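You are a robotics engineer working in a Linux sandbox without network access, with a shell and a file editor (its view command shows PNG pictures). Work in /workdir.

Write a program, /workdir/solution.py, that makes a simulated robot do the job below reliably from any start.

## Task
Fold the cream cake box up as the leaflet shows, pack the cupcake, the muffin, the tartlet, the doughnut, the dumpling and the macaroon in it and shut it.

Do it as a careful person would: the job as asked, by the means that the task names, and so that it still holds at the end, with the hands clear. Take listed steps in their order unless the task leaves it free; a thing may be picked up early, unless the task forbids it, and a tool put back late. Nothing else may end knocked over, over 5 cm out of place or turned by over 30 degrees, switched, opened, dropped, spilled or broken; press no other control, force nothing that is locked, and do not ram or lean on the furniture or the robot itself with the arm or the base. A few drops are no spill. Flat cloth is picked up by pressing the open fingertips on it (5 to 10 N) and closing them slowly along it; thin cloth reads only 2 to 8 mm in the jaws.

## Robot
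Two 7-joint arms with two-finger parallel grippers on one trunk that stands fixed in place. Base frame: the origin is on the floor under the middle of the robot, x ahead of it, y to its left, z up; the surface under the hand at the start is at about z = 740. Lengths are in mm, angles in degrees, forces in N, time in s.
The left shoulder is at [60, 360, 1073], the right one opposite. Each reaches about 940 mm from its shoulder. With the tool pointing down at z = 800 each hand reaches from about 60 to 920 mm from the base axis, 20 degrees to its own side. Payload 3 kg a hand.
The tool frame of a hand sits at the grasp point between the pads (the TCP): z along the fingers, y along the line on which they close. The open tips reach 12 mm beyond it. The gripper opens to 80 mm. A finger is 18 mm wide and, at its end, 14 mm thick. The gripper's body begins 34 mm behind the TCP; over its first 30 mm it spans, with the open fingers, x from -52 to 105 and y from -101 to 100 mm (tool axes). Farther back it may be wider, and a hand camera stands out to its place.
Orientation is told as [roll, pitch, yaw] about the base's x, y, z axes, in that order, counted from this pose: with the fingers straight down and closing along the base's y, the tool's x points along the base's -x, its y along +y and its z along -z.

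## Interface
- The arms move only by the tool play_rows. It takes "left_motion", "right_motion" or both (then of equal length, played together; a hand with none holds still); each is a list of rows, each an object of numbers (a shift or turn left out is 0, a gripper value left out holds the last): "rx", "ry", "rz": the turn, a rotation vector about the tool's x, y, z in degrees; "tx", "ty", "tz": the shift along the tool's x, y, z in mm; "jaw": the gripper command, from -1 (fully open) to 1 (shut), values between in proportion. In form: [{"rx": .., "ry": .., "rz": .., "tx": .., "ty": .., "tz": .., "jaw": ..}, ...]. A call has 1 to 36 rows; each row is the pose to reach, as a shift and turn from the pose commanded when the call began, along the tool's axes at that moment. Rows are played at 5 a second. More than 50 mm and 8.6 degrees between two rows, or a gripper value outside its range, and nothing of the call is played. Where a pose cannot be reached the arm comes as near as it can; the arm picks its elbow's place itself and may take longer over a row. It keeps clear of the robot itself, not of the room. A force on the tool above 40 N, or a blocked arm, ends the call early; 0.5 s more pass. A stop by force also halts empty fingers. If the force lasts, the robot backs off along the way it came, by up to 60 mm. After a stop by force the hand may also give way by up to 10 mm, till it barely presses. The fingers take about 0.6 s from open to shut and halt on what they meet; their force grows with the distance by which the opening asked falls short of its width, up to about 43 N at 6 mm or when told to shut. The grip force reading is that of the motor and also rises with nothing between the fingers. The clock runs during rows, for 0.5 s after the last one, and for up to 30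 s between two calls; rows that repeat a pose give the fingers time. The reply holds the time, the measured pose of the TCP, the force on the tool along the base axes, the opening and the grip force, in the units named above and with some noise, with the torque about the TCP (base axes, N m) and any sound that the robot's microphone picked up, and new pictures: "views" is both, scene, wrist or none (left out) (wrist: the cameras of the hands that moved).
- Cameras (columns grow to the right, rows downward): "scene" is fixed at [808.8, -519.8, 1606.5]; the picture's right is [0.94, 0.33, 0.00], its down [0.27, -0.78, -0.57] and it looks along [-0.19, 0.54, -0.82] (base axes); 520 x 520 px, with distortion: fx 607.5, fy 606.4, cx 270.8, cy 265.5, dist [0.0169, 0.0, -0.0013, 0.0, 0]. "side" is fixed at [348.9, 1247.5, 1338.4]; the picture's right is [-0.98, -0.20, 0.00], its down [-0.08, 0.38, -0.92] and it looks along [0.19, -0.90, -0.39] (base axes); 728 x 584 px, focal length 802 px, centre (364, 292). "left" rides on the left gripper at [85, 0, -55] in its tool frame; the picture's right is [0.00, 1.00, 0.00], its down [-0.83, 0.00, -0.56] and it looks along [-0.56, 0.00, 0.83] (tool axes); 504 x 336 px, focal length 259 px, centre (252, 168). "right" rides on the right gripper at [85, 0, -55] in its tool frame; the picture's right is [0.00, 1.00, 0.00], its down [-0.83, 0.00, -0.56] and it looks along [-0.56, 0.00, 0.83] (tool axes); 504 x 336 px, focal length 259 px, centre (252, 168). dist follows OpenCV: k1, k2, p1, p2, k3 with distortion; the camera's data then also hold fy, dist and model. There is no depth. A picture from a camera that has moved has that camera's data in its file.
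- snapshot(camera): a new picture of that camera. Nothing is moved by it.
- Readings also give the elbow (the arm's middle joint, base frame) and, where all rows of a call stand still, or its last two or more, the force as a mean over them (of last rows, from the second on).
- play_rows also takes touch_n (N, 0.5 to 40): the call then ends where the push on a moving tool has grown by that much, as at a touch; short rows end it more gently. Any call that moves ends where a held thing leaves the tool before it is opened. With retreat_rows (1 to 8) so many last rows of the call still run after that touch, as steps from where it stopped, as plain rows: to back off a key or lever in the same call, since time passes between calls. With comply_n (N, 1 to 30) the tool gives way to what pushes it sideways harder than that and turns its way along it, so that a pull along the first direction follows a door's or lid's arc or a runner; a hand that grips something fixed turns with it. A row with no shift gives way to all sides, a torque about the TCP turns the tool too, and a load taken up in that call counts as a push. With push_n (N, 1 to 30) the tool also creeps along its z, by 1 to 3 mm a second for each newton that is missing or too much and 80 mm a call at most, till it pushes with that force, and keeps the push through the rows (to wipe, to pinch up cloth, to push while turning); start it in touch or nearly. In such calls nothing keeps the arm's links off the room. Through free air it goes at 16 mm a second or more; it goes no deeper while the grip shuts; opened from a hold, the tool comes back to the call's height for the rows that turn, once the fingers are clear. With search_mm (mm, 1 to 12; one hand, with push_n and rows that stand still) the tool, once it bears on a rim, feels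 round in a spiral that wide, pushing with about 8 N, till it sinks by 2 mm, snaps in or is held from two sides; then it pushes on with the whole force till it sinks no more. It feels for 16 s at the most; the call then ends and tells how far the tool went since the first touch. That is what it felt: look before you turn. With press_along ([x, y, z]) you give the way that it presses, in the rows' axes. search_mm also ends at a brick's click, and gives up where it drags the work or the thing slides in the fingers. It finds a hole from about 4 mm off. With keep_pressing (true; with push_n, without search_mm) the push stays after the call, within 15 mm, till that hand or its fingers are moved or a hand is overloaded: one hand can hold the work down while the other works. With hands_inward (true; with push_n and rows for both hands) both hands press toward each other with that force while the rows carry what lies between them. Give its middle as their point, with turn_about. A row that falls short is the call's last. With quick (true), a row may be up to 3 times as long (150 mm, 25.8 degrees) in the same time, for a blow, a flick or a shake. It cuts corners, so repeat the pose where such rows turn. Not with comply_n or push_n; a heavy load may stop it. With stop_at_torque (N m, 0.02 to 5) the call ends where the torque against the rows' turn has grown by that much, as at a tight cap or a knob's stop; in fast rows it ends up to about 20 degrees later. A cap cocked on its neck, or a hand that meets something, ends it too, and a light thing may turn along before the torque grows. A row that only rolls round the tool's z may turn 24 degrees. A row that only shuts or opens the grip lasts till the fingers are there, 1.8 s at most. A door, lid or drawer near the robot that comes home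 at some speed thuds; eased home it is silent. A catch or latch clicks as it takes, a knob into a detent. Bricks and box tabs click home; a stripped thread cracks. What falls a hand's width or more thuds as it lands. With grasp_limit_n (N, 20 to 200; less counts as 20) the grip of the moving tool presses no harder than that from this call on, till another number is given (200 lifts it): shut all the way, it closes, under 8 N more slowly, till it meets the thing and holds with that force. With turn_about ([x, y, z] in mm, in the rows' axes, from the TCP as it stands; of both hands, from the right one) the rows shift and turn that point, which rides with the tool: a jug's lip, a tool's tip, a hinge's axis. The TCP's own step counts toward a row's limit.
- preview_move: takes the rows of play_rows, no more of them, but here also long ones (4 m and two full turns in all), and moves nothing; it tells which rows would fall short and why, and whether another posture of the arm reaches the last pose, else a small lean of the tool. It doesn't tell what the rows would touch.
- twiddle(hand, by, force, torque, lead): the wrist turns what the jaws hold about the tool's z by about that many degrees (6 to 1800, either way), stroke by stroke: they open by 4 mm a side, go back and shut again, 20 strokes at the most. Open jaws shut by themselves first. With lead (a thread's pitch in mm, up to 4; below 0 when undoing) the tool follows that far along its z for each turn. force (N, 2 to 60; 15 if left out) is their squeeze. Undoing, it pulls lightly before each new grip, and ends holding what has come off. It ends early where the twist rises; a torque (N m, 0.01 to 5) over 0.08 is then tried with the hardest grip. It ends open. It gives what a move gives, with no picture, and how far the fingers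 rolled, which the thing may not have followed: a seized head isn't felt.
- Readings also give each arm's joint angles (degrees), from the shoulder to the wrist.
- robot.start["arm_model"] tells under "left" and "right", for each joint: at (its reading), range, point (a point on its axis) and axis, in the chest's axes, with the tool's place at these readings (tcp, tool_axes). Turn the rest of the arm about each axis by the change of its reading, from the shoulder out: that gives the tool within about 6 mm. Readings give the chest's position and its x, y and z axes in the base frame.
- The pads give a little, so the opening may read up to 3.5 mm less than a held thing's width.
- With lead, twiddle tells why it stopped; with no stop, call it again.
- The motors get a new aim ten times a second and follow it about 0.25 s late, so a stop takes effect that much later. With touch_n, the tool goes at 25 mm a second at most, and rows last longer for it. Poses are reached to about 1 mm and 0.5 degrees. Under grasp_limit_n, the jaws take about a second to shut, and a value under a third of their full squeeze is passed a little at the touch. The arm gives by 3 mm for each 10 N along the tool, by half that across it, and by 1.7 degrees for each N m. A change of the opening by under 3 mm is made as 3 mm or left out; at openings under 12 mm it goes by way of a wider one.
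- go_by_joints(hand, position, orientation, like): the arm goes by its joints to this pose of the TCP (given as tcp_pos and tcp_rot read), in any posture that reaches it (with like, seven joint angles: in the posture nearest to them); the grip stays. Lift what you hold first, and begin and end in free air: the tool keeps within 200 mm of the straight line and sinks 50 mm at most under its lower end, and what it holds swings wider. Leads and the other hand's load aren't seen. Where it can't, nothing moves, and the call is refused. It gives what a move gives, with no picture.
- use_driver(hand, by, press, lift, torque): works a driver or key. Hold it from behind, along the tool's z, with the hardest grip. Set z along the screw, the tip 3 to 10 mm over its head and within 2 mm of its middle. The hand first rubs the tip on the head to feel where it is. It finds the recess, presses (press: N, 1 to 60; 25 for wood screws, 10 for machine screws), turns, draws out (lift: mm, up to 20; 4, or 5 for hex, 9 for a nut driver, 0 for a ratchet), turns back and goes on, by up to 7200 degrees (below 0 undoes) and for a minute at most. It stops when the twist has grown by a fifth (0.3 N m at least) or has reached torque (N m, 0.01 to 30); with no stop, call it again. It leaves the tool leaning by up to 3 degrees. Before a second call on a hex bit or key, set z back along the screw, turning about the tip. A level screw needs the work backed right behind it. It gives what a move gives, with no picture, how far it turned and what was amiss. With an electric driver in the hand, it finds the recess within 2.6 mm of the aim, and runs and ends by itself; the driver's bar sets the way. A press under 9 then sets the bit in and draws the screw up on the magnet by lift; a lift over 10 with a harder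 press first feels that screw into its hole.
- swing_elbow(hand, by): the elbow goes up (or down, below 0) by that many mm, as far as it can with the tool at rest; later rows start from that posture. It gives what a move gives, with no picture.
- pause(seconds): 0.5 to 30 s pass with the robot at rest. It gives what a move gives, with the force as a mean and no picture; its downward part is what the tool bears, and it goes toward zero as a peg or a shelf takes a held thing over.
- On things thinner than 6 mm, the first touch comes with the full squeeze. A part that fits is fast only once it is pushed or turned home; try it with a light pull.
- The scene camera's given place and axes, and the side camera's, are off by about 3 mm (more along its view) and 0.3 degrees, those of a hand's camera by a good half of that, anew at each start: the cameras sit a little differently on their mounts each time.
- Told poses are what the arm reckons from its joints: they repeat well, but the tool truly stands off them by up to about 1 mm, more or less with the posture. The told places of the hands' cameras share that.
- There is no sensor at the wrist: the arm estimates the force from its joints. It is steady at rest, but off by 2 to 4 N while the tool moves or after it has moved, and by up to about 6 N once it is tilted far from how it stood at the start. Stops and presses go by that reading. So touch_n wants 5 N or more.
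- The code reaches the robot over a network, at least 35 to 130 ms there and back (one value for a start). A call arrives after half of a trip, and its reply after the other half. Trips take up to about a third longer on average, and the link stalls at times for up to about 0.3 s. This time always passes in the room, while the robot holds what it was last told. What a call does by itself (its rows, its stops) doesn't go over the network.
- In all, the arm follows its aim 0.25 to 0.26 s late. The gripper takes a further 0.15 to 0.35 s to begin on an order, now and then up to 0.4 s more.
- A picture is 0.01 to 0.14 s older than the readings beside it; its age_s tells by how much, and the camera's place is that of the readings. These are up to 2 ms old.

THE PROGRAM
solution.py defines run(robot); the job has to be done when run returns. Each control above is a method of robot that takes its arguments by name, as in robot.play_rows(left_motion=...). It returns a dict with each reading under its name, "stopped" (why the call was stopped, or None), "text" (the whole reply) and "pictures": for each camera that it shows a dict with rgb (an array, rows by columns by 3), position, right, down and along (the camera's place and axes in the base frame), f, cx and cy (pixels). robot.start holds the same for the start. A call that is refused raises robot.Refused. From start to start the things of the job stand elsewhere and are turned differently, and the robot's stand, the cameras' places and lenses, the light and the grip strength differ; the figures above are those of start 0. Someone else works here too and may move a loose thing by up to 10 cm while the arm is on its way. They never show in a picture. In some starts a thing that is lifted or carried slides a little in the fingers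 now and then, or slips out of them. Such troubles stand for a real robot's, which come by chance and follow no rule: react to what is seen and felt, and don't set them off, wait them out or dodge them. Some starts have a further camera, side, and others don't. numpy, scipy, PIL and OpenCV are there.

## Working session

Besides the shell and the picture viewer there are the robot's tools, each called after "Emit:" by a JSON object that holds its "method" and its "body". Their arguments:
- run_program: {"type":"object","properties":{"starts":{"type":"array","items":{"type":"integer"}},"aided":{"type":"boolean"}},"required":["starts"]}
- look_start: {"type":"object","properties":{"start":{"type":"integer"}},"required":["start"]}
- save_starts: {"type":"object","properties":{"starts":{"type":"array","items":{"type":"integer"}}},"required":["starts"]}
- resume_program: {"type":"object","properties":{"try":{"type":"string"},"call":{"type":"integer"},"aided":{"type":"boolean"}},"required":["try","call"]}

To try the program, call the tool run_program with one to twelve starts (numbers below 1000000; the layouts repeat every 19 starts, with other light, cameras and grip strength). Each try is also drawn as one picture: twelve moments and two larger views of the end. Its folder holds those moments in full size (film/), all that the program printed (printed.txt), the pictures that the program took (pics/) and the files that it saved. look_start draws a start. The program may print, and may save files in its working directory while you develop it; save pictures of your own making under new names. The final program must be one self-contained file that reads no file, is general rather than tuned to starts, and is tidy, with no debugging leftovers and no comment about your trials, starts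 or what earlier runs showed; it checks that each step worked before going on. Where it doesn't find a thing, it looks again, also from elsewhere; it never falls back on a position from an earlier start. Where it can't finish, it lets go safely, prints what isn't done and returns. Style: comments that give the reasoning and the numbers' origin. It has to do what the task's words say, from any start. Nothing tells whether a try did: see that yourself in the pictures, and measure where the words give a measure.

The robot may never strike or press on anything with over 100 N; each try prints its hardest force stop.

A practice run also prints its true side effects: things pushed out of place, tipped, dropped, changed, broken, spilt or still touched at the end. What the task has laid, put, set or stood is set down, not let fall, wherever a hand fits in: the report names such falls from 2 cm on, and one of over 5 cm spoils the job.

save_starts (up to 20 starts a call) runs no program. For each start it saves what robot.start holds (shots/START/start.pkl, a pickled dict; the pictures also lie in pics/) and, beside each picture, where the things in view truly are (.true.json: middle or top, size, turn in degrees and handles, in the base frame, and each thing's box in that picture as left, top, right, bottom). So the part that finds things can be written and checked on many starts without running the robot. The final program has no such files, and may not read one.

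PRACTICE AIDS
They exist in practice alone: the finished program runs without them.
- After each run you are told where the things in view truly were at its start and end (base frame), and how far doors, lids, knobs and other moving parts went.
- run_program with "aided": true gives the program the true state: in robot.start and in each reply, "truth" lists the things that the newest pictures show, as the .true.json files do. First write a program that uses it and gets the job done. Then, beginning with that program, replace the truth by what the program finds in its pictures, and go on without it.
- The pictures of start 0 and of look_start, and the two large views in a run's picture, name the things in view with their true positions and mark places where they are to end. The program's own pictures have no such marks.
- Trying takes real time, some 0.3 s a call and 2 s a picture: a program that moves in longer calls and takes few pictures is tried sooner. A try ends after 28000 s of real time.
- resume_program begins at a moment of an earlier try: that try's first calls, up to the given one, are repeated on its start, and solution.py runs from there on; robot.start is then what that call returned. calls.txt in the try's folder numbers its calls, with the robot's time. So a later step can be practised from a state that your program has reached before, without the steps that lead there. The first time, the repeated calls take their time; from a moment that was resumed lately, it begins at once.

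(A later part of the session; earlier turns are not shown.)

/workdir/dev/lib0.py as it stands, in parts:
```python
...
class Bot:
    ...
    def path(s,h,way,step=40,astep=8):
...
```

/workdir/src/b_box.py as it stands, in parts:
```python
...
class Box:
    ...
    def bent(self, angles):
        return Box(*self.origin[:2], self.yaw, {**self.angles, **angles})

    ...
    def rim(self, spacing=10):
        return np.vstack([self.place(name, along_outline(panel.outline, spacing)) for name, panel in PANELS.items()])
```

```bash
cd /workdir && cat src/e_plan.py src/f_fold.py
```

```text
# ---------------------------------------------------------------------------- keeping clear
Option = namedtuple('Option', 'hand poses cost how')    # one way to do a stroke; it begins at poses[0]
ARM_ROOM = 22          # the elbows' places are foreseen only roughly
HAND_ROOM = 14
THING_ROOM = 6
HOVER = 62             # fingertips this high pass over the walls


def upright(yaw, pitch=0):
    """The tool with level jaws; a pitch above 0 raises its camera."""
    return turn(UP, yaw) @ DOWNWARD @ turn([0, 1, 0], pitch)


def tip_at(point, R, opening, across=0.0):
    """The pose that puts the lowest edge of the fingertips at a point, `across` from their middle."""
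    x = -HALF_FINGER * np.sign(np.round(R[2, 0], 2))
    return Pose(point - R @ [x, across, TIP], R, opening)


def at_height(pose, z):
    return shifted(pose, UP * (z - pose.p[2]))


def crossing(a, b):
    """A cost for hands that pass over to each other's side, where they bar each other's way."""
    left, right = (a, b) if a.hand == 'left' else (b, a)
    return max(0, right.poses[0].p[1] - left.poses[0].p[1] + 20) / 25


def roomy(gaps, wanted):
    """Whether a way keeps its distance, or at least comes no nearer than its ends are."""
    return min(gaps) >= min(wanted, gaps[0] - 2, gaps[-1] - 2)


class Planner(Motion):
    """Chooses among poses, and finds ways to them, so that nothing is touched but the work."""

    def __init__(self, robot):
        super().__init__(robot)
        self.box = None
        self.things = np.zeros((0, 3))      # points on whatever else stands on the table

    def standing(self, boxes=None):
        rim = np.vstack([box.rim() for box in boxes or [self.box]])
        return rim[rim[:, 2] > TABLE + 7]

    def effort(self, hand, pose):
        arm = self.arms[hand]
        return abs(arm.yaw(pose) - arm.yaw(self.aim[hand])) / 200 + np.linalg.norm(pose.p - self.aim[hand].p) / 600

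    def in_reach(self, options):
        """The options that are in reach, and their arms' spheres."""
        kept, spheres = [], []
        for hand in HANDS:
            own = [x for x in options if x.hand == hand and abs(self.arms[hand].twist(x.poses[0])) < 150]
            if own:
                ok, arm = self.solve(hand, [pose for option in own for pose in option.poses])
                ok = ok.reshape(len(own), -1).all(1)
                kept += [option._replace(cost=option.cost + self.effort(hand, option.poses[0]))
                         for option, good in zip(own, ok) if good]
                spheres += list(arm.reshape(len(own), -1, *arm.shape[1:])[ok])
        return kept, spheres

    def clear_of_things(self, options):
        kept, walls = [], self.standing()
        for option in options:
            gap = min(hand_gap(pose, self.things) for pose in option.poses)
            if gap > THING_ROOM and min(hand_gap(pose, walls, False) for pose in option.poses) > 1:
                kept.append(option._replace(cost=option.cost + max(0, 20 - gap) / 5))
        return kept

    def pairs(self, strokes, holds, pair_cost, walls):
        """Yields the strokes and holds that get along with each other, the cheapest first."""
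        strokes, stroke_arms = self.in_reach(self.clear_of_things(strokes))
        holds, hold_arms = self.in_reach(holds)
        ranked = []
        for i, stroke in enumerate(strokes):
            others = [j for j, hold in enumerate(holds) if hold.hand != stroke.hand]
            if others:
                gaps = arm_gap(stroke_arms[i][None], np.array([hold_arms[j] for j in others])).min(1)
                ranked += [(stroke.cost + holds[j].cost + pair_cost(stroke, holds[j]) + crossing(stroke, holds[j])
                            + max(0, 60 - gap) / 12, False, i, j) for j, gap in zip(others, gaps) if gap > ARM_ROOM]
        heapq.heapify(ranked)
        skins = {}
        while ranked:
            cost, checked, i, j = heapq.heappop(ranked)
            if checked:
                yield strokes[i], holds[j]
                continue
            if j not in skins:
                pose = holds[j].poses[0]
                free = (all(hand_gap(shifted(pose, UP * z), walls) > 3 for z in (0, 15, 30, 45))
                        and hand_gap(pose, self.things) > HAND_ROOM)
                skins[j] = hand_points(pose) if free else None
            if skins[j] is not None:
                gap = min(hand_gap(pose, skins[j]) for pose in strokes[i].poses)
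                if gap > HAND_ROOM:
                    heapq.heappush(ranked, (cost + max(0, 30 - gap) / 8, True, i, j))

    def route(self, hand, start, goal, other):
        """Rows from pose to pose past the other hand: over the walls, and if need be round the arm's own side."""
        arm, home = self.arms[hand], self.home(hand, start).p
        other_arm, skin = self.solve(OTHER[hand], [other])[1], hand_points(other)
        things = np.vstack([self.things, self.standing()])
        for side, rise in sorted(product((0, 0.3, 0.6, 1), (0, 50, 110, 190)), key=lambda k: 400 * k[0] + k[1]):
            z = max(start.p[2], goal.p[2], TABLE + HOVER + TIP) + rise
            a, b = at_height(start, z), at_height(goal, z)
            way = [a] + [arm.carried(x, x.p + side * (home - x.p) * [1, 1, 0]) for x in (a, b)] + [b, goal]
            way = [x for x, before in zip(way, [start] + way)
                   if not (np.allclose(x.p, before.p) and np.allclose(x.R, before.R))]
            rows = self.rows(hand, [x._replace(w=start.w) if x is a else x for x in way] or [goal], start=start)
            poses = [start] + self.rows(hand, rows, 20, start)
            ok, spheres = self.solve(hand, poses)
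            if (ok[np.argmax(ok):].all() and roomy(arm_gap(spheres, other_arm), ARM_ROOM)
                    and roomy([hand_gap(pose, skin) for pose in poses], HAND_ROOM + 8)
                    and roomy([hand_gap(pose, things) for pose in poses], THING_ROOM + 6)):
                return rows
        return None

    def home(self, hand, like):
        """A place to wait, ahead of the arm's own shoulder and higher than the open lid."""
        arm = self.arms[hand]
        level = like._replace(R=upright(arm.yaw(like) - 0.15 * arm.twist(like)))
        return arm.carried(level, np.array([arm.shoulder[0] + 370, 1.15 * arm.shoulder[1], TABLE + 280]))

    def legs(self, goals, keep=()):
        """Moves, one hand at a time, to the goals; a hand that is not to keep still may step aside first."""
        free = [hand for hand in HANDS if hand not in keep]
        for aside, order in product([()] + [(hand,) for hand in free] + list(permutations(free, 2)), permutations(goals)):
            at, legs = {hand: self.pose(hand) if hand in keep else self.aim[hand] for hand in HANDS}, []
            for hand, goal in ([(hand, self.home(hand, goals.get(hand, at[hand]))) for hand in aside]
                               + [(hand, goals[hand]) for hand in order]):
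                rows = self.route(hand, at[hand], goal, at[OTHER[hand]])
                if rows is None:
                    break
                at[hand] = goal
                legs.append({hand: rows})
            else:
                return legs
        return None

    def travel(self, hand, goal, keep=()):
        legs = self.legs({hand: goal}, keep)
        if legs is None:
            raise Setback(f'there is no free way for the {hand} hand')
        for leg in legs:
            self.play(leg)

# ---------------------------------------------------------------------------- folding
PRESS = 20             # N with which one hand pins the card while the other folds
BITE = 21              # N on a card's edge; the pad's friction then lifts it against a fresh crease
SPAN = 76              # opening at which one pad works an edge while the other finger rests behind the crease


def overbend(rest):
    """Creases keep 63 % of the bend beyond their first 7 degrees, if it is held for some seconds."""
    return rest / 0.63 + 7.4


class Edge:
    """Poses for one pad at the free edge of a panel whose crease lies on the table."""

    def __init__(self, box, name, length, along, flip, pitch):
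        middle, self.out, _ = box.crease(name)
        self.hinge = middle + along * np.cross(UP, self.out)
        self.length, self.flip, self.pitch = length, flip, pitch

    def ray(self, angle):
        c, s = cos_sin(angle)
        return c * self.out + s * UP

    def pad(self, point, roll=0.0, opening=SPAN):
        y, z = self.flip * self.ray(roll), self.ray(roll - 90)
        R = np.column_stack([np.cross(y, z), y, z]) @ turn([0, 1, 0], self.pitch)
        return tip_at(point, R, opening, self.flip * opening / 2)

    def at(self, r, z, roll=0.0, opening=SPAN):
        """The pad's lower edge r outside the crease and z over the table."""
        return self.pad(self.hinge + r * self.out + (z - CARD / 2) * UP, roll, opening)

    def riding(self, angle):
        """The roll that keeps the other finger down on the card while the edge is up by that angle."""
        height = self.length * cos_sin(angle)[1] - CARD
        return np.clip(np.degrees(height / (SPAN + FINGER)), -2, 11 if self.length < SPAN else 0)

    def rising(self, angle):
        return self.pad(self.hinge + self.length * self.ray(angle), self.riding(angle))


class Folder(Planner):
    def __init__(self, robot):
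        super().__init__(robot)
        self.holder = None

    def holds(self, moving):
        """Ways to pin the card with both fingertips on panels that lie flat and stay so."""
        box, rows = self.box, [-52, -18, 18, 52]
        if 'back wall' not in moving and abs(box.angles['back wall']) < 10:
            rows += [100, 138, 172, 205, 240]
        options = []
        for hand, u, v, yaw, pitch in product(HANDS, (-80, -55, 0, 55, 80), rows, range(0, 360, 30), (-17, 0, 20, 35)):
            pose = tip_at(box.point(u, v, CARD), upright(box.yaw + yaw, pitch), 0)
            options.append(Option(hand, [pose], 1 + abs(pitch) / 40, (u, v)))
        if self.holder:
            options.append(self.holder._replace(cost=0))
        return options

    def let_go(self):
        if self.holder:
            hand, self.holder = self.holder.hand, None
            here = self.pose(hand)._replace(w=self.aim[hand].w)
            self.play({hand: self.rows(hand, [here], 5) + [shifted(here, UP * z) for z in (4, 25, HOVER)]})

    def press(self, hold):
        hand, pose = hold.hand, hold.poses[0]
        sink = self.arms[hand].give(pose.p, -PRESS * UP)
        self.move(hand, [shifted(pose, UP * z) for z in (6, 3)] + [shifted(pose, sink * k) for k in np.linspace(0, 1, 7)])
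        self.holder = hold
        if self.force(hand)[2] < PRESS / 2:
            raise Setback('the card is not pinned')

    def set_up(self, strokes, moving, pair_cost):
        """Pins the card with one hand and brings the other one to the start of the best stroke."""
        boxes = [self.box.bent({name: self.box.angles[name] + k * (angle - self.box.angles[name])
                                for name, angle in moving.items()}) for k in (0, 0.5, 0.75, 1)]
        for stroke, hold in islice(self.pairs(strokes, self.holds(moving), pair_cost, self.standing(boxes)), 12):
            stays = self.holder is not None and hold.poses is self.holder.poses
            if stays:
                legs = self.legs({stroke.hand: stroke.poses[0]}, keep=[hold.hand])
            else:
                self.let_go()
                legs = self.legs({hold.hand: shifted(hold.poses[0], UP * 12), stroke.hand: stroke.poses[0]})
            if legs:
                for leg in legs:
                    self.play(leg)
                if not stays:
                    self.press(hold)
                return stroke
        raise Setback('the hands find no room at the ' + next(iter(moving)))

    def lift_edge(self, hand, edge):
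        """Presses a pad against the edge of a flat panel and takes it up, past the crease's yield."""
        arm, length, roll = self.arms[hand], edge.length, edge.riding(0)
        self.play({hand: [edge.at(length + 5, z, roll) for z in (35, 12, 5, 3, 1.5, 0, -1.5)]})
        # The table, or the other finger on the card, has stopped the hand: that height is the true one.
        ground = self.pose(hand).p[2] - edge.at(length, 0, roll).p[2]
        for r in (-2, -5, -8):
            self.move(hand, [edge.at(length + r, ground, roll)], 2)
            if (self.pose(hand).p - self.aim[hand].p) @ edge.out > 1:
                break
        else:
            raise Setback('the pad finds no edge')
        # Both arms are springy, so they lean toward each other until the force is there.
        holder, pinned = OTHER[hand], self.aim[OTHER[hand]]
        line = (pinned.p - edge.hinge - length * edge.out) * [1, 1, 0]
        line /= -line @ edge.out
        for _ in range(4):
            missing = BITE - self.force(hand) @ edge.out
            if missing < 2.5:
                break
            goals = {h: shifted(self.aim[h], self.arms[h].give(self.aim[h].p, f) + 0.1 * f)
                     for h, f in ((hand, missing * line), (holder, -missing * line))}
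            self.play({h: self.rows(h, [goal], 2.5) for h, goal in goals.items()})
        lean = self.aim[hand].p - edge.rising(0).p
        way = []
        for angle, share in ((5, 1), (11, 1), (17, 1), (23, 1), (30, 0.9), (37, 0.7), (44, 0.5), (50, 0.3)):
            pose = shifted(edge.rising(angle), lean)
            change = BITE * (share * (line + edge.out - edge.ray(angle)) - line)
            way.append(shifted(pose, arm.give(pose.p, change)))
        self.play({hand: way, holder: [self.aim[holder]] * 5 + self.rows(holder, [pinned], 4)})
        self.see(hand)
        self.move(hand, [edge.at(length - 2, 0.65 * length), edge.at(length + 9, 0.55 * length)], 8)

    def break_crease(self, name, length, places):
        """Gets a flat panel up so far that it stays off the table."""
        strokes = []
        for hand, along, flip, pitch in product(HANDS, places, (1, -1), (-16, -8, 0, 10, 20)):
            edge = Edge(self.box, name, length, along, flip, pitch)
            poses = [edge.at(length + 5, HOVER), edge.at(length + 5, 0), edge.rising(50)]
            strokes.append(Option(hand, poses, abs(pitch) / 15, (along, flip, pitch)))
        middle, out, _ = self.box.crease(name)
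        across = np.cross(UP, out)

        def pair_cost(stroke, hold):
            # The push has to aim at the holding hand, or the card swivels; a slanting push wastes friction.
            line = hold.poses[0].p - middle - length * out - stroke.how[0] * across
            return (line @ across / (line @ out) / 0.2) ** 2

        stroke = self.set_up(strokes, {name: 50}, pair_cost)
        self.see(stroke.hand)
        for _ in range(5):
            self.lift_edge(stroke.hand, Edge(self.box, name, length, *stroke.how))
            self.see(stroke.hand)
            if self.box.angles[name] > 12:
                return
        raise Setback(f'the {name} does not come up')

    def behind(self, name, length, along, R, angle, clear=0.0):
        """Shut fingertips behind a rising panel: below its edge at first, on its outer face beyond upright."""
        middle, out, _ = self.box.crease(name)
        c, s = cos_sin(angle)
        corners = np.array(list(product((-HALF_FINGER, HALF_FINGER), (-FINGER, FINGER), (TIP,)))) @ R.T
        if angle <= 90:
            r, z = length * c + CARD / 2 * s - np.interp(angle, (30, 70), (3, 0)), max(length * s - 11, 2)
            lead = (corners - 10 * R[:, 2]) @ out
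            offset = (r + clear - lead.min()) * out + (z - corners[:, 2].min()) * UP
        else:
            face = s * out - c * UP
            lead = corners[np.argsort(corners @ face)[:2]]
            offset = (length - 10) * (c * out + s * UP) + (CARD / 2 + clear) * face - lead[0]
            offset -= (offset @ np.cross(UP, out)) * np.cross(UP, out)
        return Pose(middle + along * np.cross(UP, out) + offset, R, 0)

    def push_over(self, name, places, peak):
        """Bends a panel that stands off the table to that angle and holds it there while the crease sets."""
        length, start = PANELS[name].length, self.box.angles[name]
        strokes = []
        for hand, along, yaw, pitch in product(HANDS, places, range(0, 360, 90), (-12, 0, 15)):
            how = name, length, along, upright(self.box.yaw + yaw, pitch)
            first = self.behind(*how, start, 9)
            poses = [at_height(first, TABLE + HOVER + TIP), first, self.behind(*how, peak)]
            strokes.append(Option(hand, poses, abs(pitch) / 8, how))
        across = np.cross(UP, self.box.crease(name)[1])
        hand, _, _, how = self.set_up(strokes, {name: peak},
                                      lambda a, b: ((a.poses[1].p - b.poses[0].p) @ across / 80) ** 2)
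        self.see(hand)
        self.play({hand: self.rows(hand, [self.behind(*how, start, 9)], 20)
                   + [self.behind(*how, start, 4)] + [self.behind(*how, a) for a in np.linspace(start, peak, 13)]})
        way = [self.behind(*how, a) for a in np.linspace(peak, 95, 4)[1:]] + [self.behind(*how, 70, 6)]
        self.see(hand)
        self.wait(5)
        self.move(hand, way + [at_height(way[-1], TABLE + HOVER + TIP)], 20)
        self.see(hand)

    def ear_pose(self, name, R, angle, clear=0.0):
        """Shut fingertips low against an ear's outer face, 38 mm from its crease."""
        middle, out, inward = self.box.crease(name)
        c, s = cos_sin(angle)
        inward = unit(inward * [1, 1, 0])
        ray, face = c * out + s * inward, s * out - c * inward
        u, v, _ = self.box.local(middle)
        corners = np.array(list(product((-HALF_FINGER, HALF_FINGER), (-FINGER, FINGER), (0,)))) @ R.T
        point = self.box.point(np.sign(u) * 101, v, np.interp(angle, (25, 100, 145), (7, 26, 17))) + 38 * ray + ((corners @ face).max() + CARD / 2 + clear) * face
        return Pose(point - TIP * R[:, 2] - corners[:, 2].min() * UP, R, 0)

    def fold_ear(self, name):
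        peak = overbend(86)
        inward = unit(self.box.crease(name)[2] * [1, 1, 0])
        strokes = []
        for hand, yaw, lean in product(HANDS, range(0, 360, 30), (6, 12, 18)):
            # The tips lead: a push higher up would tip the side inward and dig the ear's end into the card.
            R = turn(np.cross(inward, UP), lean) @ upright(self.box.yaw + yaw)
            start = self.ear_pose(name, R, 0, 14)
            poses = [at_height(start, TABLE + HOVER + TIP), start, self.ear_pose(name, R, 70), self.ear_pose(name, R, peak)]
            strokes.append(Option(hand, poses, abs(lean - 14) / 8 + 3 * abs(R[:, 1] @ inward), R))
        stroke = self.set_up(strokes, {name: peak}, lambda a, b: np.linalg.norm(a.poses[1].p - b.poses[0].p) / 300)
        hand, R = stroke.hand, stroke.how
        self.see(hand)
        self.move(hand, [self.ear_pose(name, R, 0, 14)], 20)
        self.move(hand, [self.ear_pose(name, R, a) for a in np.linspace(0, 75, 7)], 14)
        self.see(hand)
        self.move(hand, [self.ear_pose(name, R, a) for a in np.linspace(85, 105, 3)], 14)
        self.see(hand)
        self.move(hand, [self.ear_pose(name, R, a) for a in np.linspace(115, peak, 3)], 14)
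        back = self.ear_pose(name, R, 70, 4)
        way = [self.ear_pose(name, R, 105), back, at_height(back, TABLE + HOVER + TIP)]
        self.see(hand)
        self.wait(4)
        self.move(hand, way, 20)
        self.see(hand)
```

```bash
cd /workdir && cat dev/harness.py dev/mk.py dev/x10.py dev/x9.py dev/x6.py dev/x7.py dev/x1.py dev/dry.py dev/tile.py; ls runs/059_start1 runs/059_start1/pics | head -50
```

```text
# ---- dev harness
import pickle, time
np.set_printoptions(suppress=True, linewidth=200, precision=1)
def truth_list(r):
    t=r.get('truth'); return t if isinstance(t,list) else t['things']
class Dev(Folder):
    quiet=False
    def __init__(s,robot):
        if 'arm_model' not in robot.start: robot.start['arm_model']=STATE['arm_model']
        super().__init__(robot); s.marks=[]; s.food={}; s.t0=time.time()
        if STATE:
            s.aim={h:Pose(*p) for h,p in STATE['aim'].items()}; s.box=Box(*STATE['box']); s.food=STATE['food']; s.mkthings()
            h=STATE['holder']; s.holder=h and Option(h[0],[Pose(*h[1])],0,h[2])
            for k in HANDS:
                if np.linalg.norm(s.force(k))<5 and np.linalg.norm(s.aim[k].p-s.pose(k).p)>3: s.aim[k]=s.pose(k)._replace(w=s.aim[k].w); print('resync',k)
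    def mkthings(s):
        a=np.radians(np.arange(0,360,20))
        s.things=np.vstack([np.c_[c[0]+23*np.cos(a),c[1]+23*np.sin(a),a*0+z] for c in s.food.values() for z in(752,770)]+[np.zeros((0,3))])
    def mark(s,name):
        h=s.holder
        s.marks.append(dict(name=name,t=s.reply['time_s'],aim={k:tuple(v) for k,v in s.aim.items()},box=(*s.box.origin[:2],s.box.yaw,s.box.angles),food=s.food,holder=h and (h.hand,tuple(h.poses[0]),h.how),arm_model=s.robot.start['arm_model']))
        pickle.dump(s.marks,open('marks.pkl','wb')); print('#',name,s.reply['time_s'],'real',round(time.time()-s.t0))
    def see(s,cam='scene',quiet=False):
        L=truth_list(s.robot.snapshot(camera=cam))
        T={t['name'][15:]:t for t in L if t['name'].startswith('cream')}
        for t in L:
            if t['name'] in('cupcake','muffin','tartlet','doughnut','dumpling','macaroon'): s.food[t['name']]=t['centre']
        s.mkthings()
        A=dict(s.box.angles) if s.box else dict.fromkeys(PANELS,0.0)
        new={k:v['now'] for k,v in T.items() if 'now' in v}; ch={k:v for k,v in new.items() if abs(v-A[k])>0.5}; A.update(new)
        if '' in T: s.box=Box(*T['']['centre'][:2],T['']['yaw'],A)
        else: s.box=s.box.bent(A)
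        if not s.quiet: print('   SEE',cam,ch,[T['']['centre'],T['']['yaw'],T['']['tilt']] if '' in T else None,len(T))
        s.T=T; return T
    def play(s,rows,step=45,**k):
        try: super().play(rows,step,**k)
        finally:
            for h in rows:
                p=s.pose(h); F=s.force(h); JOINTS.append((h,tuple(p),s.reply[h+'_joint angles'],F,tuple(s.aim[h]),s.reply[h+'_torque']))
                if not s.quiet and np.linalg.norm(F)>4.5: print(' ',h[0],s.reply['time_s'],s.box.local(p.p),'e',(p.p-rows[h][-1].p)@s.box.axes,'F',F@s.box.axes,'w',p.w,'| oF',s.force(OTHER[h])@s.box.axes)
            ex=[l for l in s.reply['text'].split('\n') if l and not l.startswith(('time_s','left_','right_','chest','stops so','left joints','right joints'))]
            if ex: print('  TXT',str(ex)[:130])
            pickle.dump(JOINTS,open('joints.pkl','wb'))
    def set_up(s,*a):
        t=time.process_time(); c=super().set_up(*a)
        d=lambda o:(o.hand,round(s.arms[o.hand].yaw(o.poses[0])-s.box.yaw),round(np.degrees(np.arcsin(o.poses[0].R[2,0]))))
        print('  PAIR',d(c),[x for x in c.how if np.isscalar(x)],'hold',d(s.holder),s.holder.how,round(time.process_time()-t,1),'s')
        return c
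JOINTS=[]
# mk.py experiment [run_folder mark]  -> builds solution.py (dev version); prints call number for resume
import sys,glob,pickle,base64,os
src=''.join(open(f).read() for f in sorted(glob.glob('/workdir/src/[a-y]_*.py')))
st=None
if len(sys.argv)>2:
    d=glob.glob(f'/workdir/runs/{sys.argv[2]}*')[0]
    st=[m for m in pickle.load(open(d+'/marks.pkl','rb')) if m['name']==sys.argv[3]][-1]
    n=[l.split()[0] for l in open(d+'/calls.txt') if l.split()[0].isdigit() and float(l.split()[1])<=st['t']+0.051 and 'snapshot' not in l]
    print('resume',os.path.basename(d),'call',n[-1])
s='\nimport pickle,base64\nSTATE=pickle.loads(base64.b64decode(%r))\n'%base64.b64encode(pickle.dumps(st))
open('/workdir/solution.py','w').write(src+s+open('/workdir/dev/harness.py').read()+open(f'/workdir/dev/{sys.argv[1]}.py').read())
def run(robot):
    d=Dev(robot); d.see(); d.quiet=True
    def face0(rho,r,z,along,flip):
        m,out,_=d.box0.crease(name); p=m+along*np.cross(UP,out)+r*out+(z-CARD/2)*UP
        c,s=cos_sin(rho); o,zz=c*out-s*UP,-(c*UP+s*out)
        y=flip*o; R=np.column_stack([np.cross(y,zz),y,zz]); return Pose(p-TIP*zz-38*o,R,76)
    for name,L,N1,G in(('left side',42,15,((2,3.5,5,6.5,8),(9.5,11,12.5),(14,16,18,20),(23,26,29,32))),('right side',42,15,((2,3.5,5,6.5,8),(9.5,11,12.5),(14,16,18,20),(23,26,29,32))),
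                       ('front wall',89.5,11,((2,5,9,14,20),(26,32,38),(44,50),(56,62))),('back wall',221.5,5,((2,5),(10,),(20,),(30,40),(60,80),(100,120)))):
      try:
        d.see(); d.box0=d.box; m,out,_=d.box.crease(name); ac=np.cross(UP,out)
        s=d.set_up([Option(h,[face0(2,L+5,HOVER,a,f),face0(2,L,0,a,f),face0(-11,L-20,30,a,f)],0,(a,f)) for h,a,f in product(HANDS,(-20,0,20) if L==89.5 else (-52,-18,18,52),(1,-1))],{name:30},
         lambda a,b:abs((b.poses[0].p-d.box.origin)@out+55)/30+abs((b.poses[0].p-a.poses[0].p)@ac)/10); h=s.hand; o=OTHER[h]
        face=lambda *a:face0(*a,*s.how)
        d.see(h); d.box0=d.box
        d.play({h:[face(2,L+4,z) for z in(30,12,5,3,1.5,0,-1)]})
        z0=d.pose(h).p[2]-face(2,L,0).p[2]; F0=d.force(h)@out
        d.move(h,[face(2,L-2.5,z0-0.5)],2); pinned=d.aim[o]
        for _ in range(3):
            miss=N1-(d.force(h)@out-F0)
            if miss<1.5: break
            d.play({k:[shifted(d.aim[k],d.arms[k].give(d.aim[k].p,f)+0.1*f)] for k,f in((h,-miss*out),(o,miss*out))},2.5)
        lean=d.aim[h].p-face(2,L,0).p
        print('==',name,'z0',round(z0,1),'F',round(F0,1),round(d.force(h)@out,1))
        for zs in G:
            way=[]
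            for z in zs:
                rho=-np.clip(np.degrees((z-CARD-1.5)/90),-2,11 if L<76 else -2)
                way.append(shifted(face(rho,np.sqrt(L*L-z*z),z),lean*(1 if L<100 else max(0,1-z/100))))
            d.move(h,way); d.see(); t=d.see(h)
            P=d.pose(h); e=P.p+P.R@[0,s.how[1]*P.w/2,TIP]; a=d.box.angles[name]
            print(round(e[2]-TABLE,1),a,np.array([d.force(h)@out,d.force(h)[2]]),t['']['centre'][2],[d.box.angles[k] for k in (('wall top','inner wall') if L<100 else ('lid','lid flap'))] if L>50 else '')
        d.move(h,[face(2,L+6,z0+z)],8); d.see(h); print('rest',d.box.angles[name]); d.move(h,[face(2,L+6,max(z,HOVER))])
      except Setback as e:
        print(e); d.let_go()
    print('real',time.time()-d.t0,time.strftime('%X',time.gmtime(d.t0)))
def raise_lid(d):
    L=221.5; name='back wall'
    def up(edge,a,s,w,roll=0): return edge.pad(edge.hinge+L*edge.ray(a)+CARD/2*edge.ray(a-90)-s*UP,roll,w)
    strokes=[]
    for hand,along,flip in product(HANDS,(-55,0,55),(1,-1)):
        e=Edge(d.box,name,L,along,flip,0)
        strokes.append(Option(hand,[e.at(L+5,HOVER),e.at(L+5,0),up(e,60,3,40),up(e,92,24,16)],0,(along,flip,0)))
    s=d.set_up(strokes,{name:90},lambda a,b:abs(b.how[0]+a.how[0])/60); h=s.hand
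    d.see(h); e=Edge(d.box,name,L,*s.how); roll=e.riding(0)
    d.play({h:[e.at(L+5,z,roll) for z in (35,12,5,3,1.5,0,-1.5)]})
    g=d.pose(h).p[2]-e.at(L,0,roll).p[2]
    d.move(h,[e.at(L-8,g,roll)],2)
    d.move(h,[shifted(up(e,a,-g,76,roll*(a<5)),-k*e.out) for a,k in((2,8),(6,7),(12,6),(20,4),(30,2))],25); d.see(h)
    d.move(h,[up(e,a,k,w) for a,k,w in((45,4,60),(60,8,40),(75,14,24),(85,20,16),(92,24,16))],30); d.see(h)
    d.wait(4); d.mark('lid up')
    def grip(a,roll,w):
        return e.pad(e.hinge+187*e.ray(a)+10.5*e.ray(90+roll)+max(w,2.8)/2*e.ray(roll),roll,max(w,2.8))._replace(w=w)
    d.move(h,[grip(88,0,0)]*4); d.see(h)
    d.move(h,[grip(a,0,0) for a in np.linspace(83,45,8)]); d.see(h)
    d.move(h,[grip(a,0,0) for a in np.linspace(40,3,8)]); d.see(h)
    d.wait(3)
    d.move(h,[grip(3,0,40)]*3+[grip(20,0,50),shifted(grip(30,0,50),UP*50)],20); d.see(h); d.mark('flap')
def wing(d,side):
    sg=-1 if side=='left' else 1; name=side+' lid wing'
    def fork(flip,beta,roll,w):
        dg=d.box.axes@unit([sg,1,0]); c,s=cos_sin(roll)
        y,z=flip*(c*dg-s*UP),-(c*UP+s*dg); R=np.column_stack([np.cross(y,z),y,z])
        p=d.box.bent({'back wall':beta,'lid':0}).place('lid',[[sg*85.4,201]],CARD)[0]
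        return tip_at(p,R,w,-flip*w/2)
    strokes=[Option(h,[shifted(fork(f,8,12,76),UP*70),fork(f,8,12,76),fork(f,1,0,22)],0,(f,)) for h,f in product(HANDS,(1,-1))]
    s=d.set_up(strokes,{name:90,'back wall':10},lambda a,b:-b.how[1]/30); h=s.hand; f=s.how[0]
    d.see(h)
    d.move(h,[fork(f,8,12,76)],20); d.see(h)
    d.move(h,[fork(f,8,12,w) for w in(68,62,58,54,54)],20); d.see(h)
    d.move(h,[fork(f,*x) for x in((7,9,54),(5,6,51),(3,3,51),(1.5,0,48))],20); d.see(h)
    d.move(h,[fork(f,1.5,0,w) for w in(44,40,36,32,28,24,21,21)],20); d.see(h)
    d.move(h,[fork(f,1.5,0,50)]*2+[shifted(fork(f,1.5,0,50),UP*80)],20); d.see(h); d.mark(name)
def run(robot):
    d=Dev(robot); d.see('right')
    raise_lid(d); wing(d,'right'); wing(d,'left')
def run(robot):
    d=Dev(robot); d.see('right')
    ev=d.box.axes[:,1]; W=28
    def back(R,p,w=W): return Pose(p-TIP*R[:,2]-(w/2+FINGER)*R[:,1]*np.sign(R[:,1]@ev),R,w)
    def pose(R,u,a,t,i,clear=0):
        b=d.box.bent({'front wall':a,'wall top':t,'inner wall':i})
        if a+t+i<90: p=b.place('inner wall',np.array([[u,-166.]]),0)[0]+7*R[:,2]
        else: p=b.place('inner wall',np.array([[u,-159.]]),0)[0]
        return back(R,p-clear*ev)
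    strokes=[]
    for hand,u,yaw,pitch in product(HANDS,(-10,0,10),(0,180),(0,)):
        R=upright(d.box.yaw+yaw,pitch)
        p=pose(R,u,12,8,1,8)
        strokes.append(Option(hand,[at_height(p,TABLE+74),p,pose(R,u,60,60,10),at_height(pose(R,u,88,82,10),TABLE+25)],abs(u)/40,(u,R)))
    s=d.set_up(strokes,{'front wall':90},lambda a,b:abs(b.how[0]-a.how[0])/30+b.how[1]/100); h=s.hand; u,R=s.how
    d.see(h); d.mark('ready')
    d.move(h,[pose(R,u,12.5,8,1,8)],20)
    for way in (((12.5,8,1),(15,14,6),(18,24,11),(20,38,13),(24,52,13),(28,66,12)),((40,64,10),(52,62,9),(64,60,8)),((74,60,8),(82,62,8)),((86,72,9),(88,82,10))):
        d.move(h,[pose(R,u,*x) for x in way],14); d.see(h); d.see('scene')
    d.mark('level')
    c=d.box.point(u,-78.5+W/2,0)
    for z in (40,34,28,21,14):
        d.move(h,[Pose(c+UP*(z+TIP),R,W)],3); d.see(h)
    d.mark('wiped')
    for w in (20,13,6):
        c=d.box.point(u,-78+max(w,9.5)/2,14+TIP)
        d.move(h,[Pose(c,R,w)]*3,3); d.see(h)
    d.mark('pinched')
    d.move(h,[Pose(c,R,26)]*4,3); d.see(h)
    d.move(h,[Pose(c+UP*80,R,26)],20); d.see(h); d.see('scene'); d.mark('rolled')
def run(robot):
    d=Dev(robot); d.see('right'); h='right'; d.quiet=True
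    P=d.aim[h]; eu=d.box.axes[:,0]
    def go(dz,w,n=2,yaw=0,roll=0,dv=0,k=1):
        p=Pose(P.p+UP*dz+dv*d.box.axes[:,1],turn(UP,yaw)@turn(eu,roll)@P.R,w); a=d.aim[h]
        rows=d.rows(h,[p],2)
        if k>1:
            rv=Rotation.from_matrix(p.R@a.R.T).as_rotvec()
            rows=[Pose(a.p+(p.p-a.p)*s,Rotation.from_rotvec(rv*s).as_matrix()@a.R,w) for s in np.arange(1,k+1)/k]
        d.play({h:rows+[p]*n}); T=d.see(h)
        A=d.box.angles; a,t,i=[A[k] for k in('front wall','wall top','inner wall')]
        print((dz,w,yaw,roll),'w',d.reply['right_grip_width'],d.reply['right_grip_force'],'F',d.force(h)@d.box.axes,a,t,i,'tab',np.round(d.box.local(d.box.place('inner wall',np.array([[50,-170.3]]))[0]),2).tolist())
        return t>82
    (go(0,6.6,4) or go(-6,6.6) or go(-6,9.7,4) or go(-6,9.7,yaw=9,k=10) or go(-6,9.7,k=10) or go(-6,0,4) or go(-6,0,roll=-5,dv=2,k=6) or go(-6,0,roll=5,dv=-2,k=10)
     or go(-6,0,yaw=12,k=12) or go(0,0))
    d.mark('pinched')
    go(0,d.aim[h].w); go(0,26,4)
    d.move(h,[shifted(d.aim[h],UP*80)],20); d.see(h); d.see('scene'); d.mark('rolled')
def run(robot):
    d=Dev(robot); d.see()
    P=(-50,-25,0,25,50)
    for s in('left','right'):
        d.break_crease(s+' side',42,P); d.mark(s+' break')
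    for s in('right','left'):
        d.push_over(s+' side',P,136); d.mark(s+' side')
    for e in('left front','right front','right back','left back'):
        d.fold_ear(e+' ear'); d.mark(e)
import sys,json,pickle,numpy as np,os
G={}; exec(open('/workdir/solution.py').read(),G); Rot=G['Rotation']; D=G['DOWNWARD']
class Fake:
    def __init__(s,n):
        s.start=pickle.load(open(f'/workdir/shots/{n}/start.pkl','rb')); s.r=dict(s.start)
        s.r['truth']=json.load(open(f'/workdir/shots/{n}/pics/000_scene.true.json'))['things']; s.r['text']=''; s.r['stopped']=None
        for t in s.r['truth']: t.pop('now',0)
    def snapshot(s,**k): return s.r
    def pause(s,**k): s.r['time_s']+=k['seconds']; return s.r
    def play_rows(s,**k):
        for h in('left','right'):
            if h+'_motion' not in k: continue
            p=np.array(s.r[h+'_tcp_pos']); R=Rot.from_euler('xyz',s.r[h+'_tcp_rot'],degrees=True).as_matrix()@D; P0,S0=p,R
            for w in k[h+'_motion']:
                P=p+R@[w['tx'],w['ty'],w['tz']]; S=R@Rot.from_rotvec([w['rx'],w['ry'],w['rz']],degrees=True).as_matrix()
                assert np.linalg.norm(P-P0)<50 and np.degrees(Rot.from_matrix(S0.T@S).magnitude())<8.6,(P-P0,np.degrees(Rot.from_matrix(S0.T@S).magnitude()))
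                P0,S0=P,S; s.r[h+'_grip_width']=40*(1-w['jaw'])
            s.r[h+'_wrist_force']=[0,0,25*(P[2]<750)]; s.r[h+'_tcp_pos']=P; s.r[h+'_tcp_rot']=Rot.from_matrix(S@D).as_euler('xyz',degrees=True); n=len(k[h+'_motion'])
        s.r['time_s']=round(s.r['time_s']+0.6+n/5,1)
        return s.r
Dev=G['Dev']
def wrap(name,after):
    f=getattr(Dev,name)
    def g(s,*a,**k):
        r=f(s,*a,**k); after(s,*a); return r
    setattr(Dev,name,g)
rp=Dev.break_crease
def bc(s,name,*a): s.cur=name; return rp(s,name,*a)
Dev.break_crease=bc
wrap('lift_edge',lambda s,*a:s.box.angles.update({s.cur:20}))
wrap('push_over',lambda s,n,*a:s.box.angles.update({n:80}))
wrap('fold_ear',lambda s,n,*a:s.box.angles.update({n:82}))
import builtins
G['print']=lambda *a,**k: builtins.print(*a) if not str(a[0]).startswith('   SEE') else None
os.chdir('/tmp')
for n in sys.argv[1:]:
    print('=====',n)
    try: G['run'](Fake(int(n)))
    except G['Setback'] as e: print('GIVEUP',e)
import sys,cv2,numpy as np
# tile.py out cols scale [r] files...
out,cols,sc=sys.argv[1],int(sys.argv[2]),float(sys.argv[3]); fs=sys.argv[4:]
r=False
if fs[0]=='r': r=True; fs=fs[1:]
ims=[]
for f in fs:
    im=cv2.imread(f)
    if r: im=im[::-1,::-1].copy()
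    im=cv2.resize(im,None,fx=sc,fy=sc,interpolation=cv2.INTER_CUBIC if sc>1 else cv2.INTER_AREA)
    cv2.putText(im,'/'.join(f.split('/')[-3::2])[:-4],(3,14),0,0.5,(0,0,255),1)
    ims.append(im)
H=max(i.shape[0] for i in ims); W=max(i.shape[1] for i in ims)
ims=[cv2.copyMakeBorder(i,0,H-i.shape[0],0,W-i.shape[1],0) for i in ims]
while len(ims)%cols: ims.append(ims[0]*0)
cv2.imwrite(out,np.vstack([np.hstack(ims[i:i+cols]) for i in range(0,len(ims),cols)]))
runs/059_start1:
calls.txt
film
film.png
joints.pkl
pics
printed.txt
solution.py

runs/059_start1/pics:
000_left.json
000_left.png
000_right.json
000_right.png
000_scene.json
000_scene.png
000_side.json
000_side.png
001_scene.json
001_scene.png
002_scene.json
002_scene.png
008_left.json
008_left.png
015_scene.json
015_scene.png
016_left.json
016_left.png
018_scene.json
018_scene.png
019_left.json
019_left.png
021_scene.json
021_scene.png
022_left.json
022_left.png
024_scene.json
024_scene.png
025_left.json
025_left.png
027_left.json
027_left.png
029_scene.json
029_scene.png
035_scene.json
035_scene.png
041_right.json
041_right.png
047_scene.json
047_scene.png
```

```bash
cd /workdir && for s in 1 2 4; do echo == $s; tail -15 runs/059_start$s/printed.txt; ls runs/059_start$s/pics | grep png | tail -16 | tr '\n' ' '; done
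```

```text
== 1
18.7 3.5 [ 9.5 -2.8] 745.0 [2.0, 1.6]
37.0 12.7 [6.6 0.6] 742.0 [10.7, 9.5]
49.4 -0.0 [ 1.2 -0.2] 742.0 [-0.4, -0.1]
61.6 -0.0 [0.5 1.1] 742.0 [-0.4, -0.1]
rest -0.0
  PAIR ('left', 0, 0) [-52, 1] hold ('right', 0, 20) (55, -52) 0.8 s
== back wall z0 0.6 F 0.6 5.0
4.3 0.1 [ 5.6 -1. ] 741.0 [0.6, -0.0]
9.9 0.1 [ 4.2 -2.6] 741.0 [1.4, -0.0]
19.9 0.1 [ 3.2 -1.8] 741.0 [2.9, -0.0]
40.3 0.1 [3.9 0.1] 741.0 [5.8, 0.0]
80.3 0.1 [-0.4 -1.9] 741.0 [-0.0, 0.8]
119.9 0.1 [ 0.5 -0.6] 741.0 [-0.0, 0.8]
rest 0.0
real 131.41773653030396 00:15:08
059_right.png 061_scene.png 067_left.png 072_scene.png 073_left.png 075_scene.png 076_left.png 078_scene.png 079_left.png 081_scene.png 082_left.png 084_scene.png 085_left.png 087_scene.png 088_left.png 090_left.png == 2
22.3 30.2 [13.9  2.7] 742.0 
30.7 21.0 [0.1 0.1] 742.0 
rest 21.0
  TXT ['left hand out of reach, approached as far as the arm can: row 5 (row 5: the arm would meet the other arm; short by 4.0 mm and 4.
a pose was out of reach
  PAIR ('left', 0, 0) [-52, 1] hold ('right', 90, 0) (55, -52) 1.1 s
== back wall z0 1.0 F 0.9 7.1
5.7 -0.0 [ 6.7 -0.7] 741.0 [0.9, -0.0]
11.7 -0.0 [ 5.5 -1. ] 741.0 [1.7, -0.0]
21.0 -0.0 [ 4.8 -0.8] 741.0 [3.2, -0.0]
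40.9 -0.0 [ 3.2 -1.7] 741.0 [5.9, 0.1]
81.4 -0.0 [-0.3 -1.4] 741.0 [-0.0, 0.5]
120.9 -0.0 [ 0.2 -0.8] 741.0 [-0.0, 0.5]
rest 0.0
real 133.7551872730255 00:15:08
057_scene.png 061_scene.png 066_left.png 071_scene.png 072_left.png 074_scene.png 075_left.png 077_scene.png 078_left.png 080_scene.png 081_left.png 083_scene.png 084_left.png 086_scene.png 087_left.png 089_left.png == 4
20.5 7.2 [10.5 -2.1] 741.0 [5.9, 5.1]
39.1 13.8 [10.   0.2] 741.0 [12.3, 11.0]
50.9 -0.6 [ 3.5 -2.3] 742.0 [-0.5, -0.2]
62.9 -0.6 [ 2.2 -1.8] 742.0 [-0.5, -0.2]
rest -0.6
  PAIR ('left', -180, 0) [52, -1] hold ('right', 180, 0) (-55, -52) 1.0 s
== back wall z0 1.4 F 0.1 5.3
6.8 0.3 [ 4.5 -0.9] 741.0 [1.0, 0.0]
12.0 0.3 [4.8 0.7] 741.0 [1.8, 0.0]
22.0 0.3 [4.8 0.6] 741.0 [3.3, 0.0]
41.7 0.3 [3.6 0. ] 741.0 [6.3, 0.0]
81.6 0.3 [1.9 0. ] 741.0 [11.8, 1.5]
  TXT ['stopped in row 2 (right hand): the force on the tool passed its limit at 40 N (the readings are from after the stop); the comman
stopped in row 2 (right hand): the force on the tool passed its limit at 40 N (the readings are from after the stop); the commanded pose is now the measured one
real 154.0771234035492 00:15:07
072_right.png 074_scene.png 075_right.png 077_right.png 079_scene.png 085_left.png 090_scene.png 091_left.png 093_scene.png 094_left.png 096_scene.png 097_left.png 099_scene.png 100_left.png 102_scene.png 103_left.png 
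```

View /workdir/start0/pics/000_scene.png

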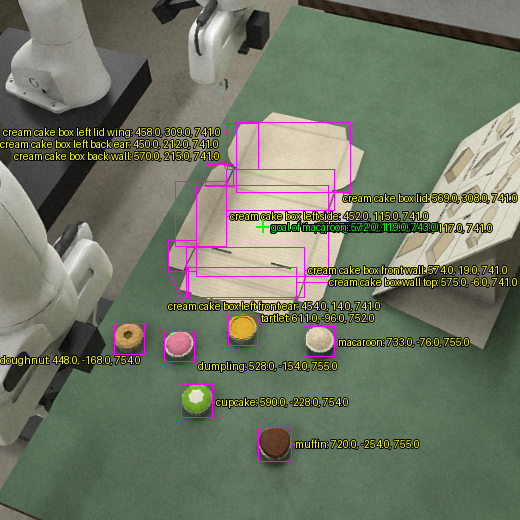

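```bash
cd /workdir && python3 dev/tile.py /tmp/a.png 2 1.3 runs/059_start4/pics/{090,099,102}_scene.png runs/059_start4/pics/103_left.png; ls runs/059_start4/film; cat runs/059_start4/pics/102_scene.json | head -50
```

```text
00_0s.png
01_7s.png
02_23s.png
03_30s.png
04_45s.png
05_50s.png
06_58s.png
07_70s.png
08_73s.png
09_89s.png
10_92s.png
11_97s.png
{"position": [508.2, 827.5, 1348.8], "right": [-0.988, -0.1546, 0.0], "down": [-0.0947, 0.6051, -0.7905], "along": [0.1222, -0.781, -0.6124], "f": 520.9, "cx": 270.8, "cy": 265.5, "fy": 520.0, "dist": [0.0169, 0.0, -0.0013, 0.0, 0], "model": "radial", "age_s": 0.08}
```

View /tmp/a.png

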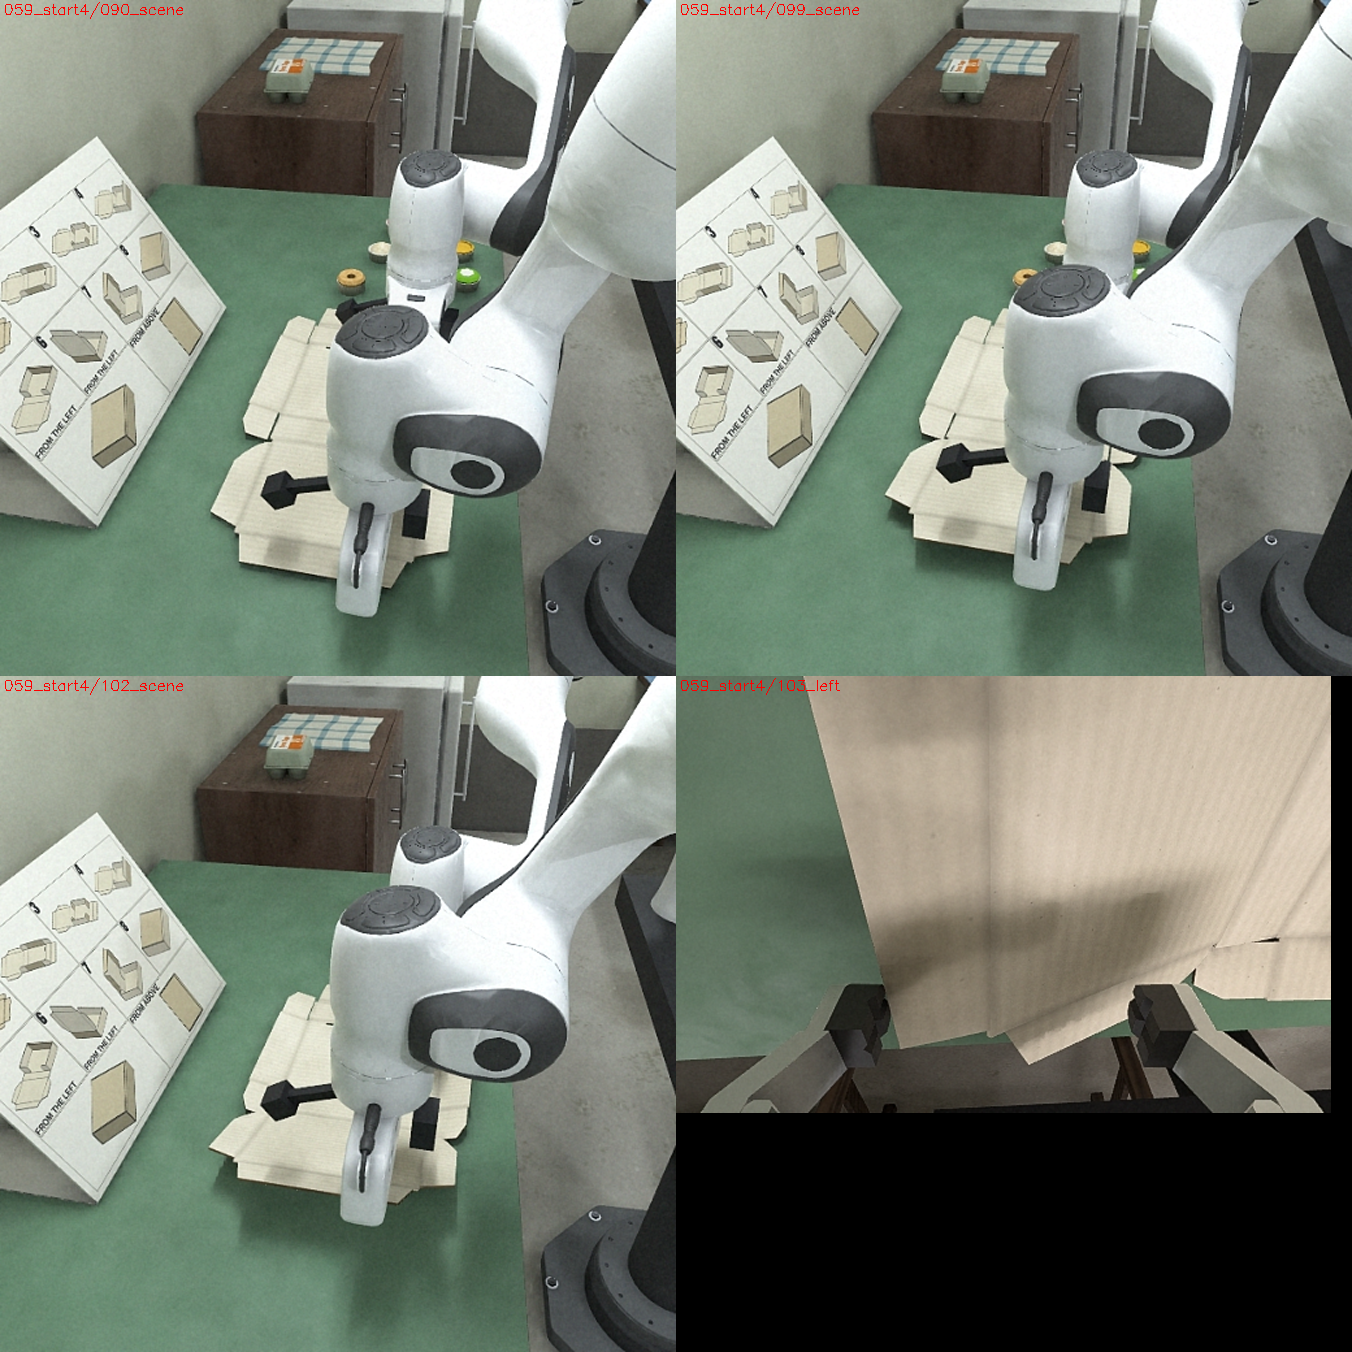

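```bash
cd /workdir && cat dev/ortho.py; cat > dev/over.py <<'E'
import sys,json,glob,numpy as np,cv2
G={}; exec(''.join(open(f).read() for f in sorted(glob.glob('/workdir/src/[ab]_*.py'))),G)
Box,PANELS=G['Box'],G['PANELS']
def proj(c,P):
    d=(P-np.array(c['position']))@np.array([c['right'],c['down'],c['along']]).T
    x,y=d[:,0]/d[:,2],d[:,1]/d[:,2]
    if 'dist' in c:
        k1,k2,p1,p2,k3=c['dist']; r=x*x+y*y; s=1+k1*r+k2*r*r+k3*r**3
        x,y=x*s+2*p1*x*y+p2*(r+2*x*x),y*s+p1*(r+2*y*y)+2*p2*x*y
    return np.c_[c['f']*x+c['cx'],c.get('fy',c['f'])*y+c['cy']],d[:,2]
def over(f,boxes,sc=2):
    im=cv2.resize(cv2.imread(f),None,fx=sc,fy=sc,interpolation=cv2.INTER_CUBIC); c=json.load(open(f[:-4]+'.json'))
    for b,col in zip(boxes,((0,0,255),(255,0,0),(0,200,0))):
        p,z=proj(c,b.rim(3))
        for q in p[(z>10)&(abs(p)<2000).all(1)]: cv2.circle(im,tuple(int(round(v)) for v in (q+.5)*sc-.5),1,col,-1)
    return im
E
python3 - <<'E'
import sys; sys.path.insert(0,'dev')
from over import *
import pickle
print(open('runs/059_start4/calls.txt').read()[-600:])
im=over('runs/059_start4/pics/103_left.png',[Box(584,150,0).bent({'back wall':11.5,'lid':11.8,'lid flap':1.5}),Box(584,150,0).bent({'lid':26,'lid flap':1.5})])
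cv2.imwrite('/tmp/a.png',im)
E
```

```text
import json,cv2,numpy as np,sys
def cam(f):
    c=json.load(open(f+'.json')); c={k:np.array(v) if isinstance(v,list) else v for k,v in c.items()}
    c['rgb']=cv2.imread(f+'.png')[:,:,::-1]; return c
def proj(c,P):
    d=P-c['position']; z=d@c['along']; x=d@c['right']/z; y=d@c['down']/z
    if 'dist' in c:
        k1,k2,p1,p2,k3=c['dist']; r2=x*x+y*y; g=1+k1*r2+k2*r2**2+k3*r2**3
        x,y=x*g+2*p1*x*y+p2*(r2+2*x*x),y*g+p1*(r2+2*y*y)+2*p2*x*y
    return np.stack([c['cx']+c['f']*x,c['cy']+c.get('fy',c['f'])*y],-1)
if __name__=='__main__':
    S=4
    v,u=np.meshgrid(np.arange(-185*S,315*S)/S,np.arange(-155*S,155*S)/S)
    a=np.radians(-8.0)
    P=np.stack([465+u*np.cos(a)-v*np.sin(a),131+u*np.sin(a)+v*np.cos(a),u*0+743],-1)
    best=np.full(u.shape,1e9); out=np.zeros(u.shape+(3,),np.uint8)
    for n in (16,17,18,19):
        c=cam(f'runs/002_start5/pics/{n:03d}_left'); q=proj(c,P).astype(np.float32)-0.5
        im=cv2.remap(c['rgb'],q[...,0],q[...,1],cv2.INTER_CUBIC)
        d=np.abs(q[...,0]-252)
        bad=(q[...,1]<0)|(q[...,1]>335)|(d>251)|((q[...,1]>228)&(d>90))
        d=np.where(bad,1e8,d); m=d<best; out[m]=im[m]; best[m]=d[m]
    out=out[:,:,::-1].copy()
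    for x in range(-180,315,20):
        cv2.line(out,((x+185)*S,0),((x+185)*S,2000),(255,0,0),1); cv2.putText(out,str(x),((x+185)*S+2,12),0,0.45,(255,255,255),1)
    for x in range(-140,155,20):
        cv2.line(out,(0,(x+155)*S),(2000,(x+155)*S),(255,0,0),1); cv2.putText(out,str(x),(2,(x+155)*S-2),0,0.45,(255,255,255),1)
    cv2.imwrite('dev/a.png',out)
.2 s play_rows
66 73.3 s snapshot
67 73.3 s snapshot
68 74.9 s play_rows
69 75.0 s snapshot
70 75.7 s play_rows
71 75.8 s snapshot
72 78.6 s play_rows
73 80.2 s play_rows
74 83.6 s play_rows
75 86.0 s play_rows
76 86.0 s snapshot
77 88.0 s play_rows
78 89.4 s play_rows
79 90.4 s play_rows
80 90.5 s snapshot
81 90.6 s snapshot
82 91.4 s play_rows
83 91.4 s snapshot
84 91.5 s snapshot
85 92.2 s play_rows
86 92.3 s snapshot
87 92.4 s snapshot
88 93.3 s play_rows
89 93.4 s snapshot
90 93.5 s snapshot
91 94.5 s play_rows
92 94.5 s snapshot
93 94.6 s snapshot
94 95.6 s play_rows
95 96.9 s play_rows
```

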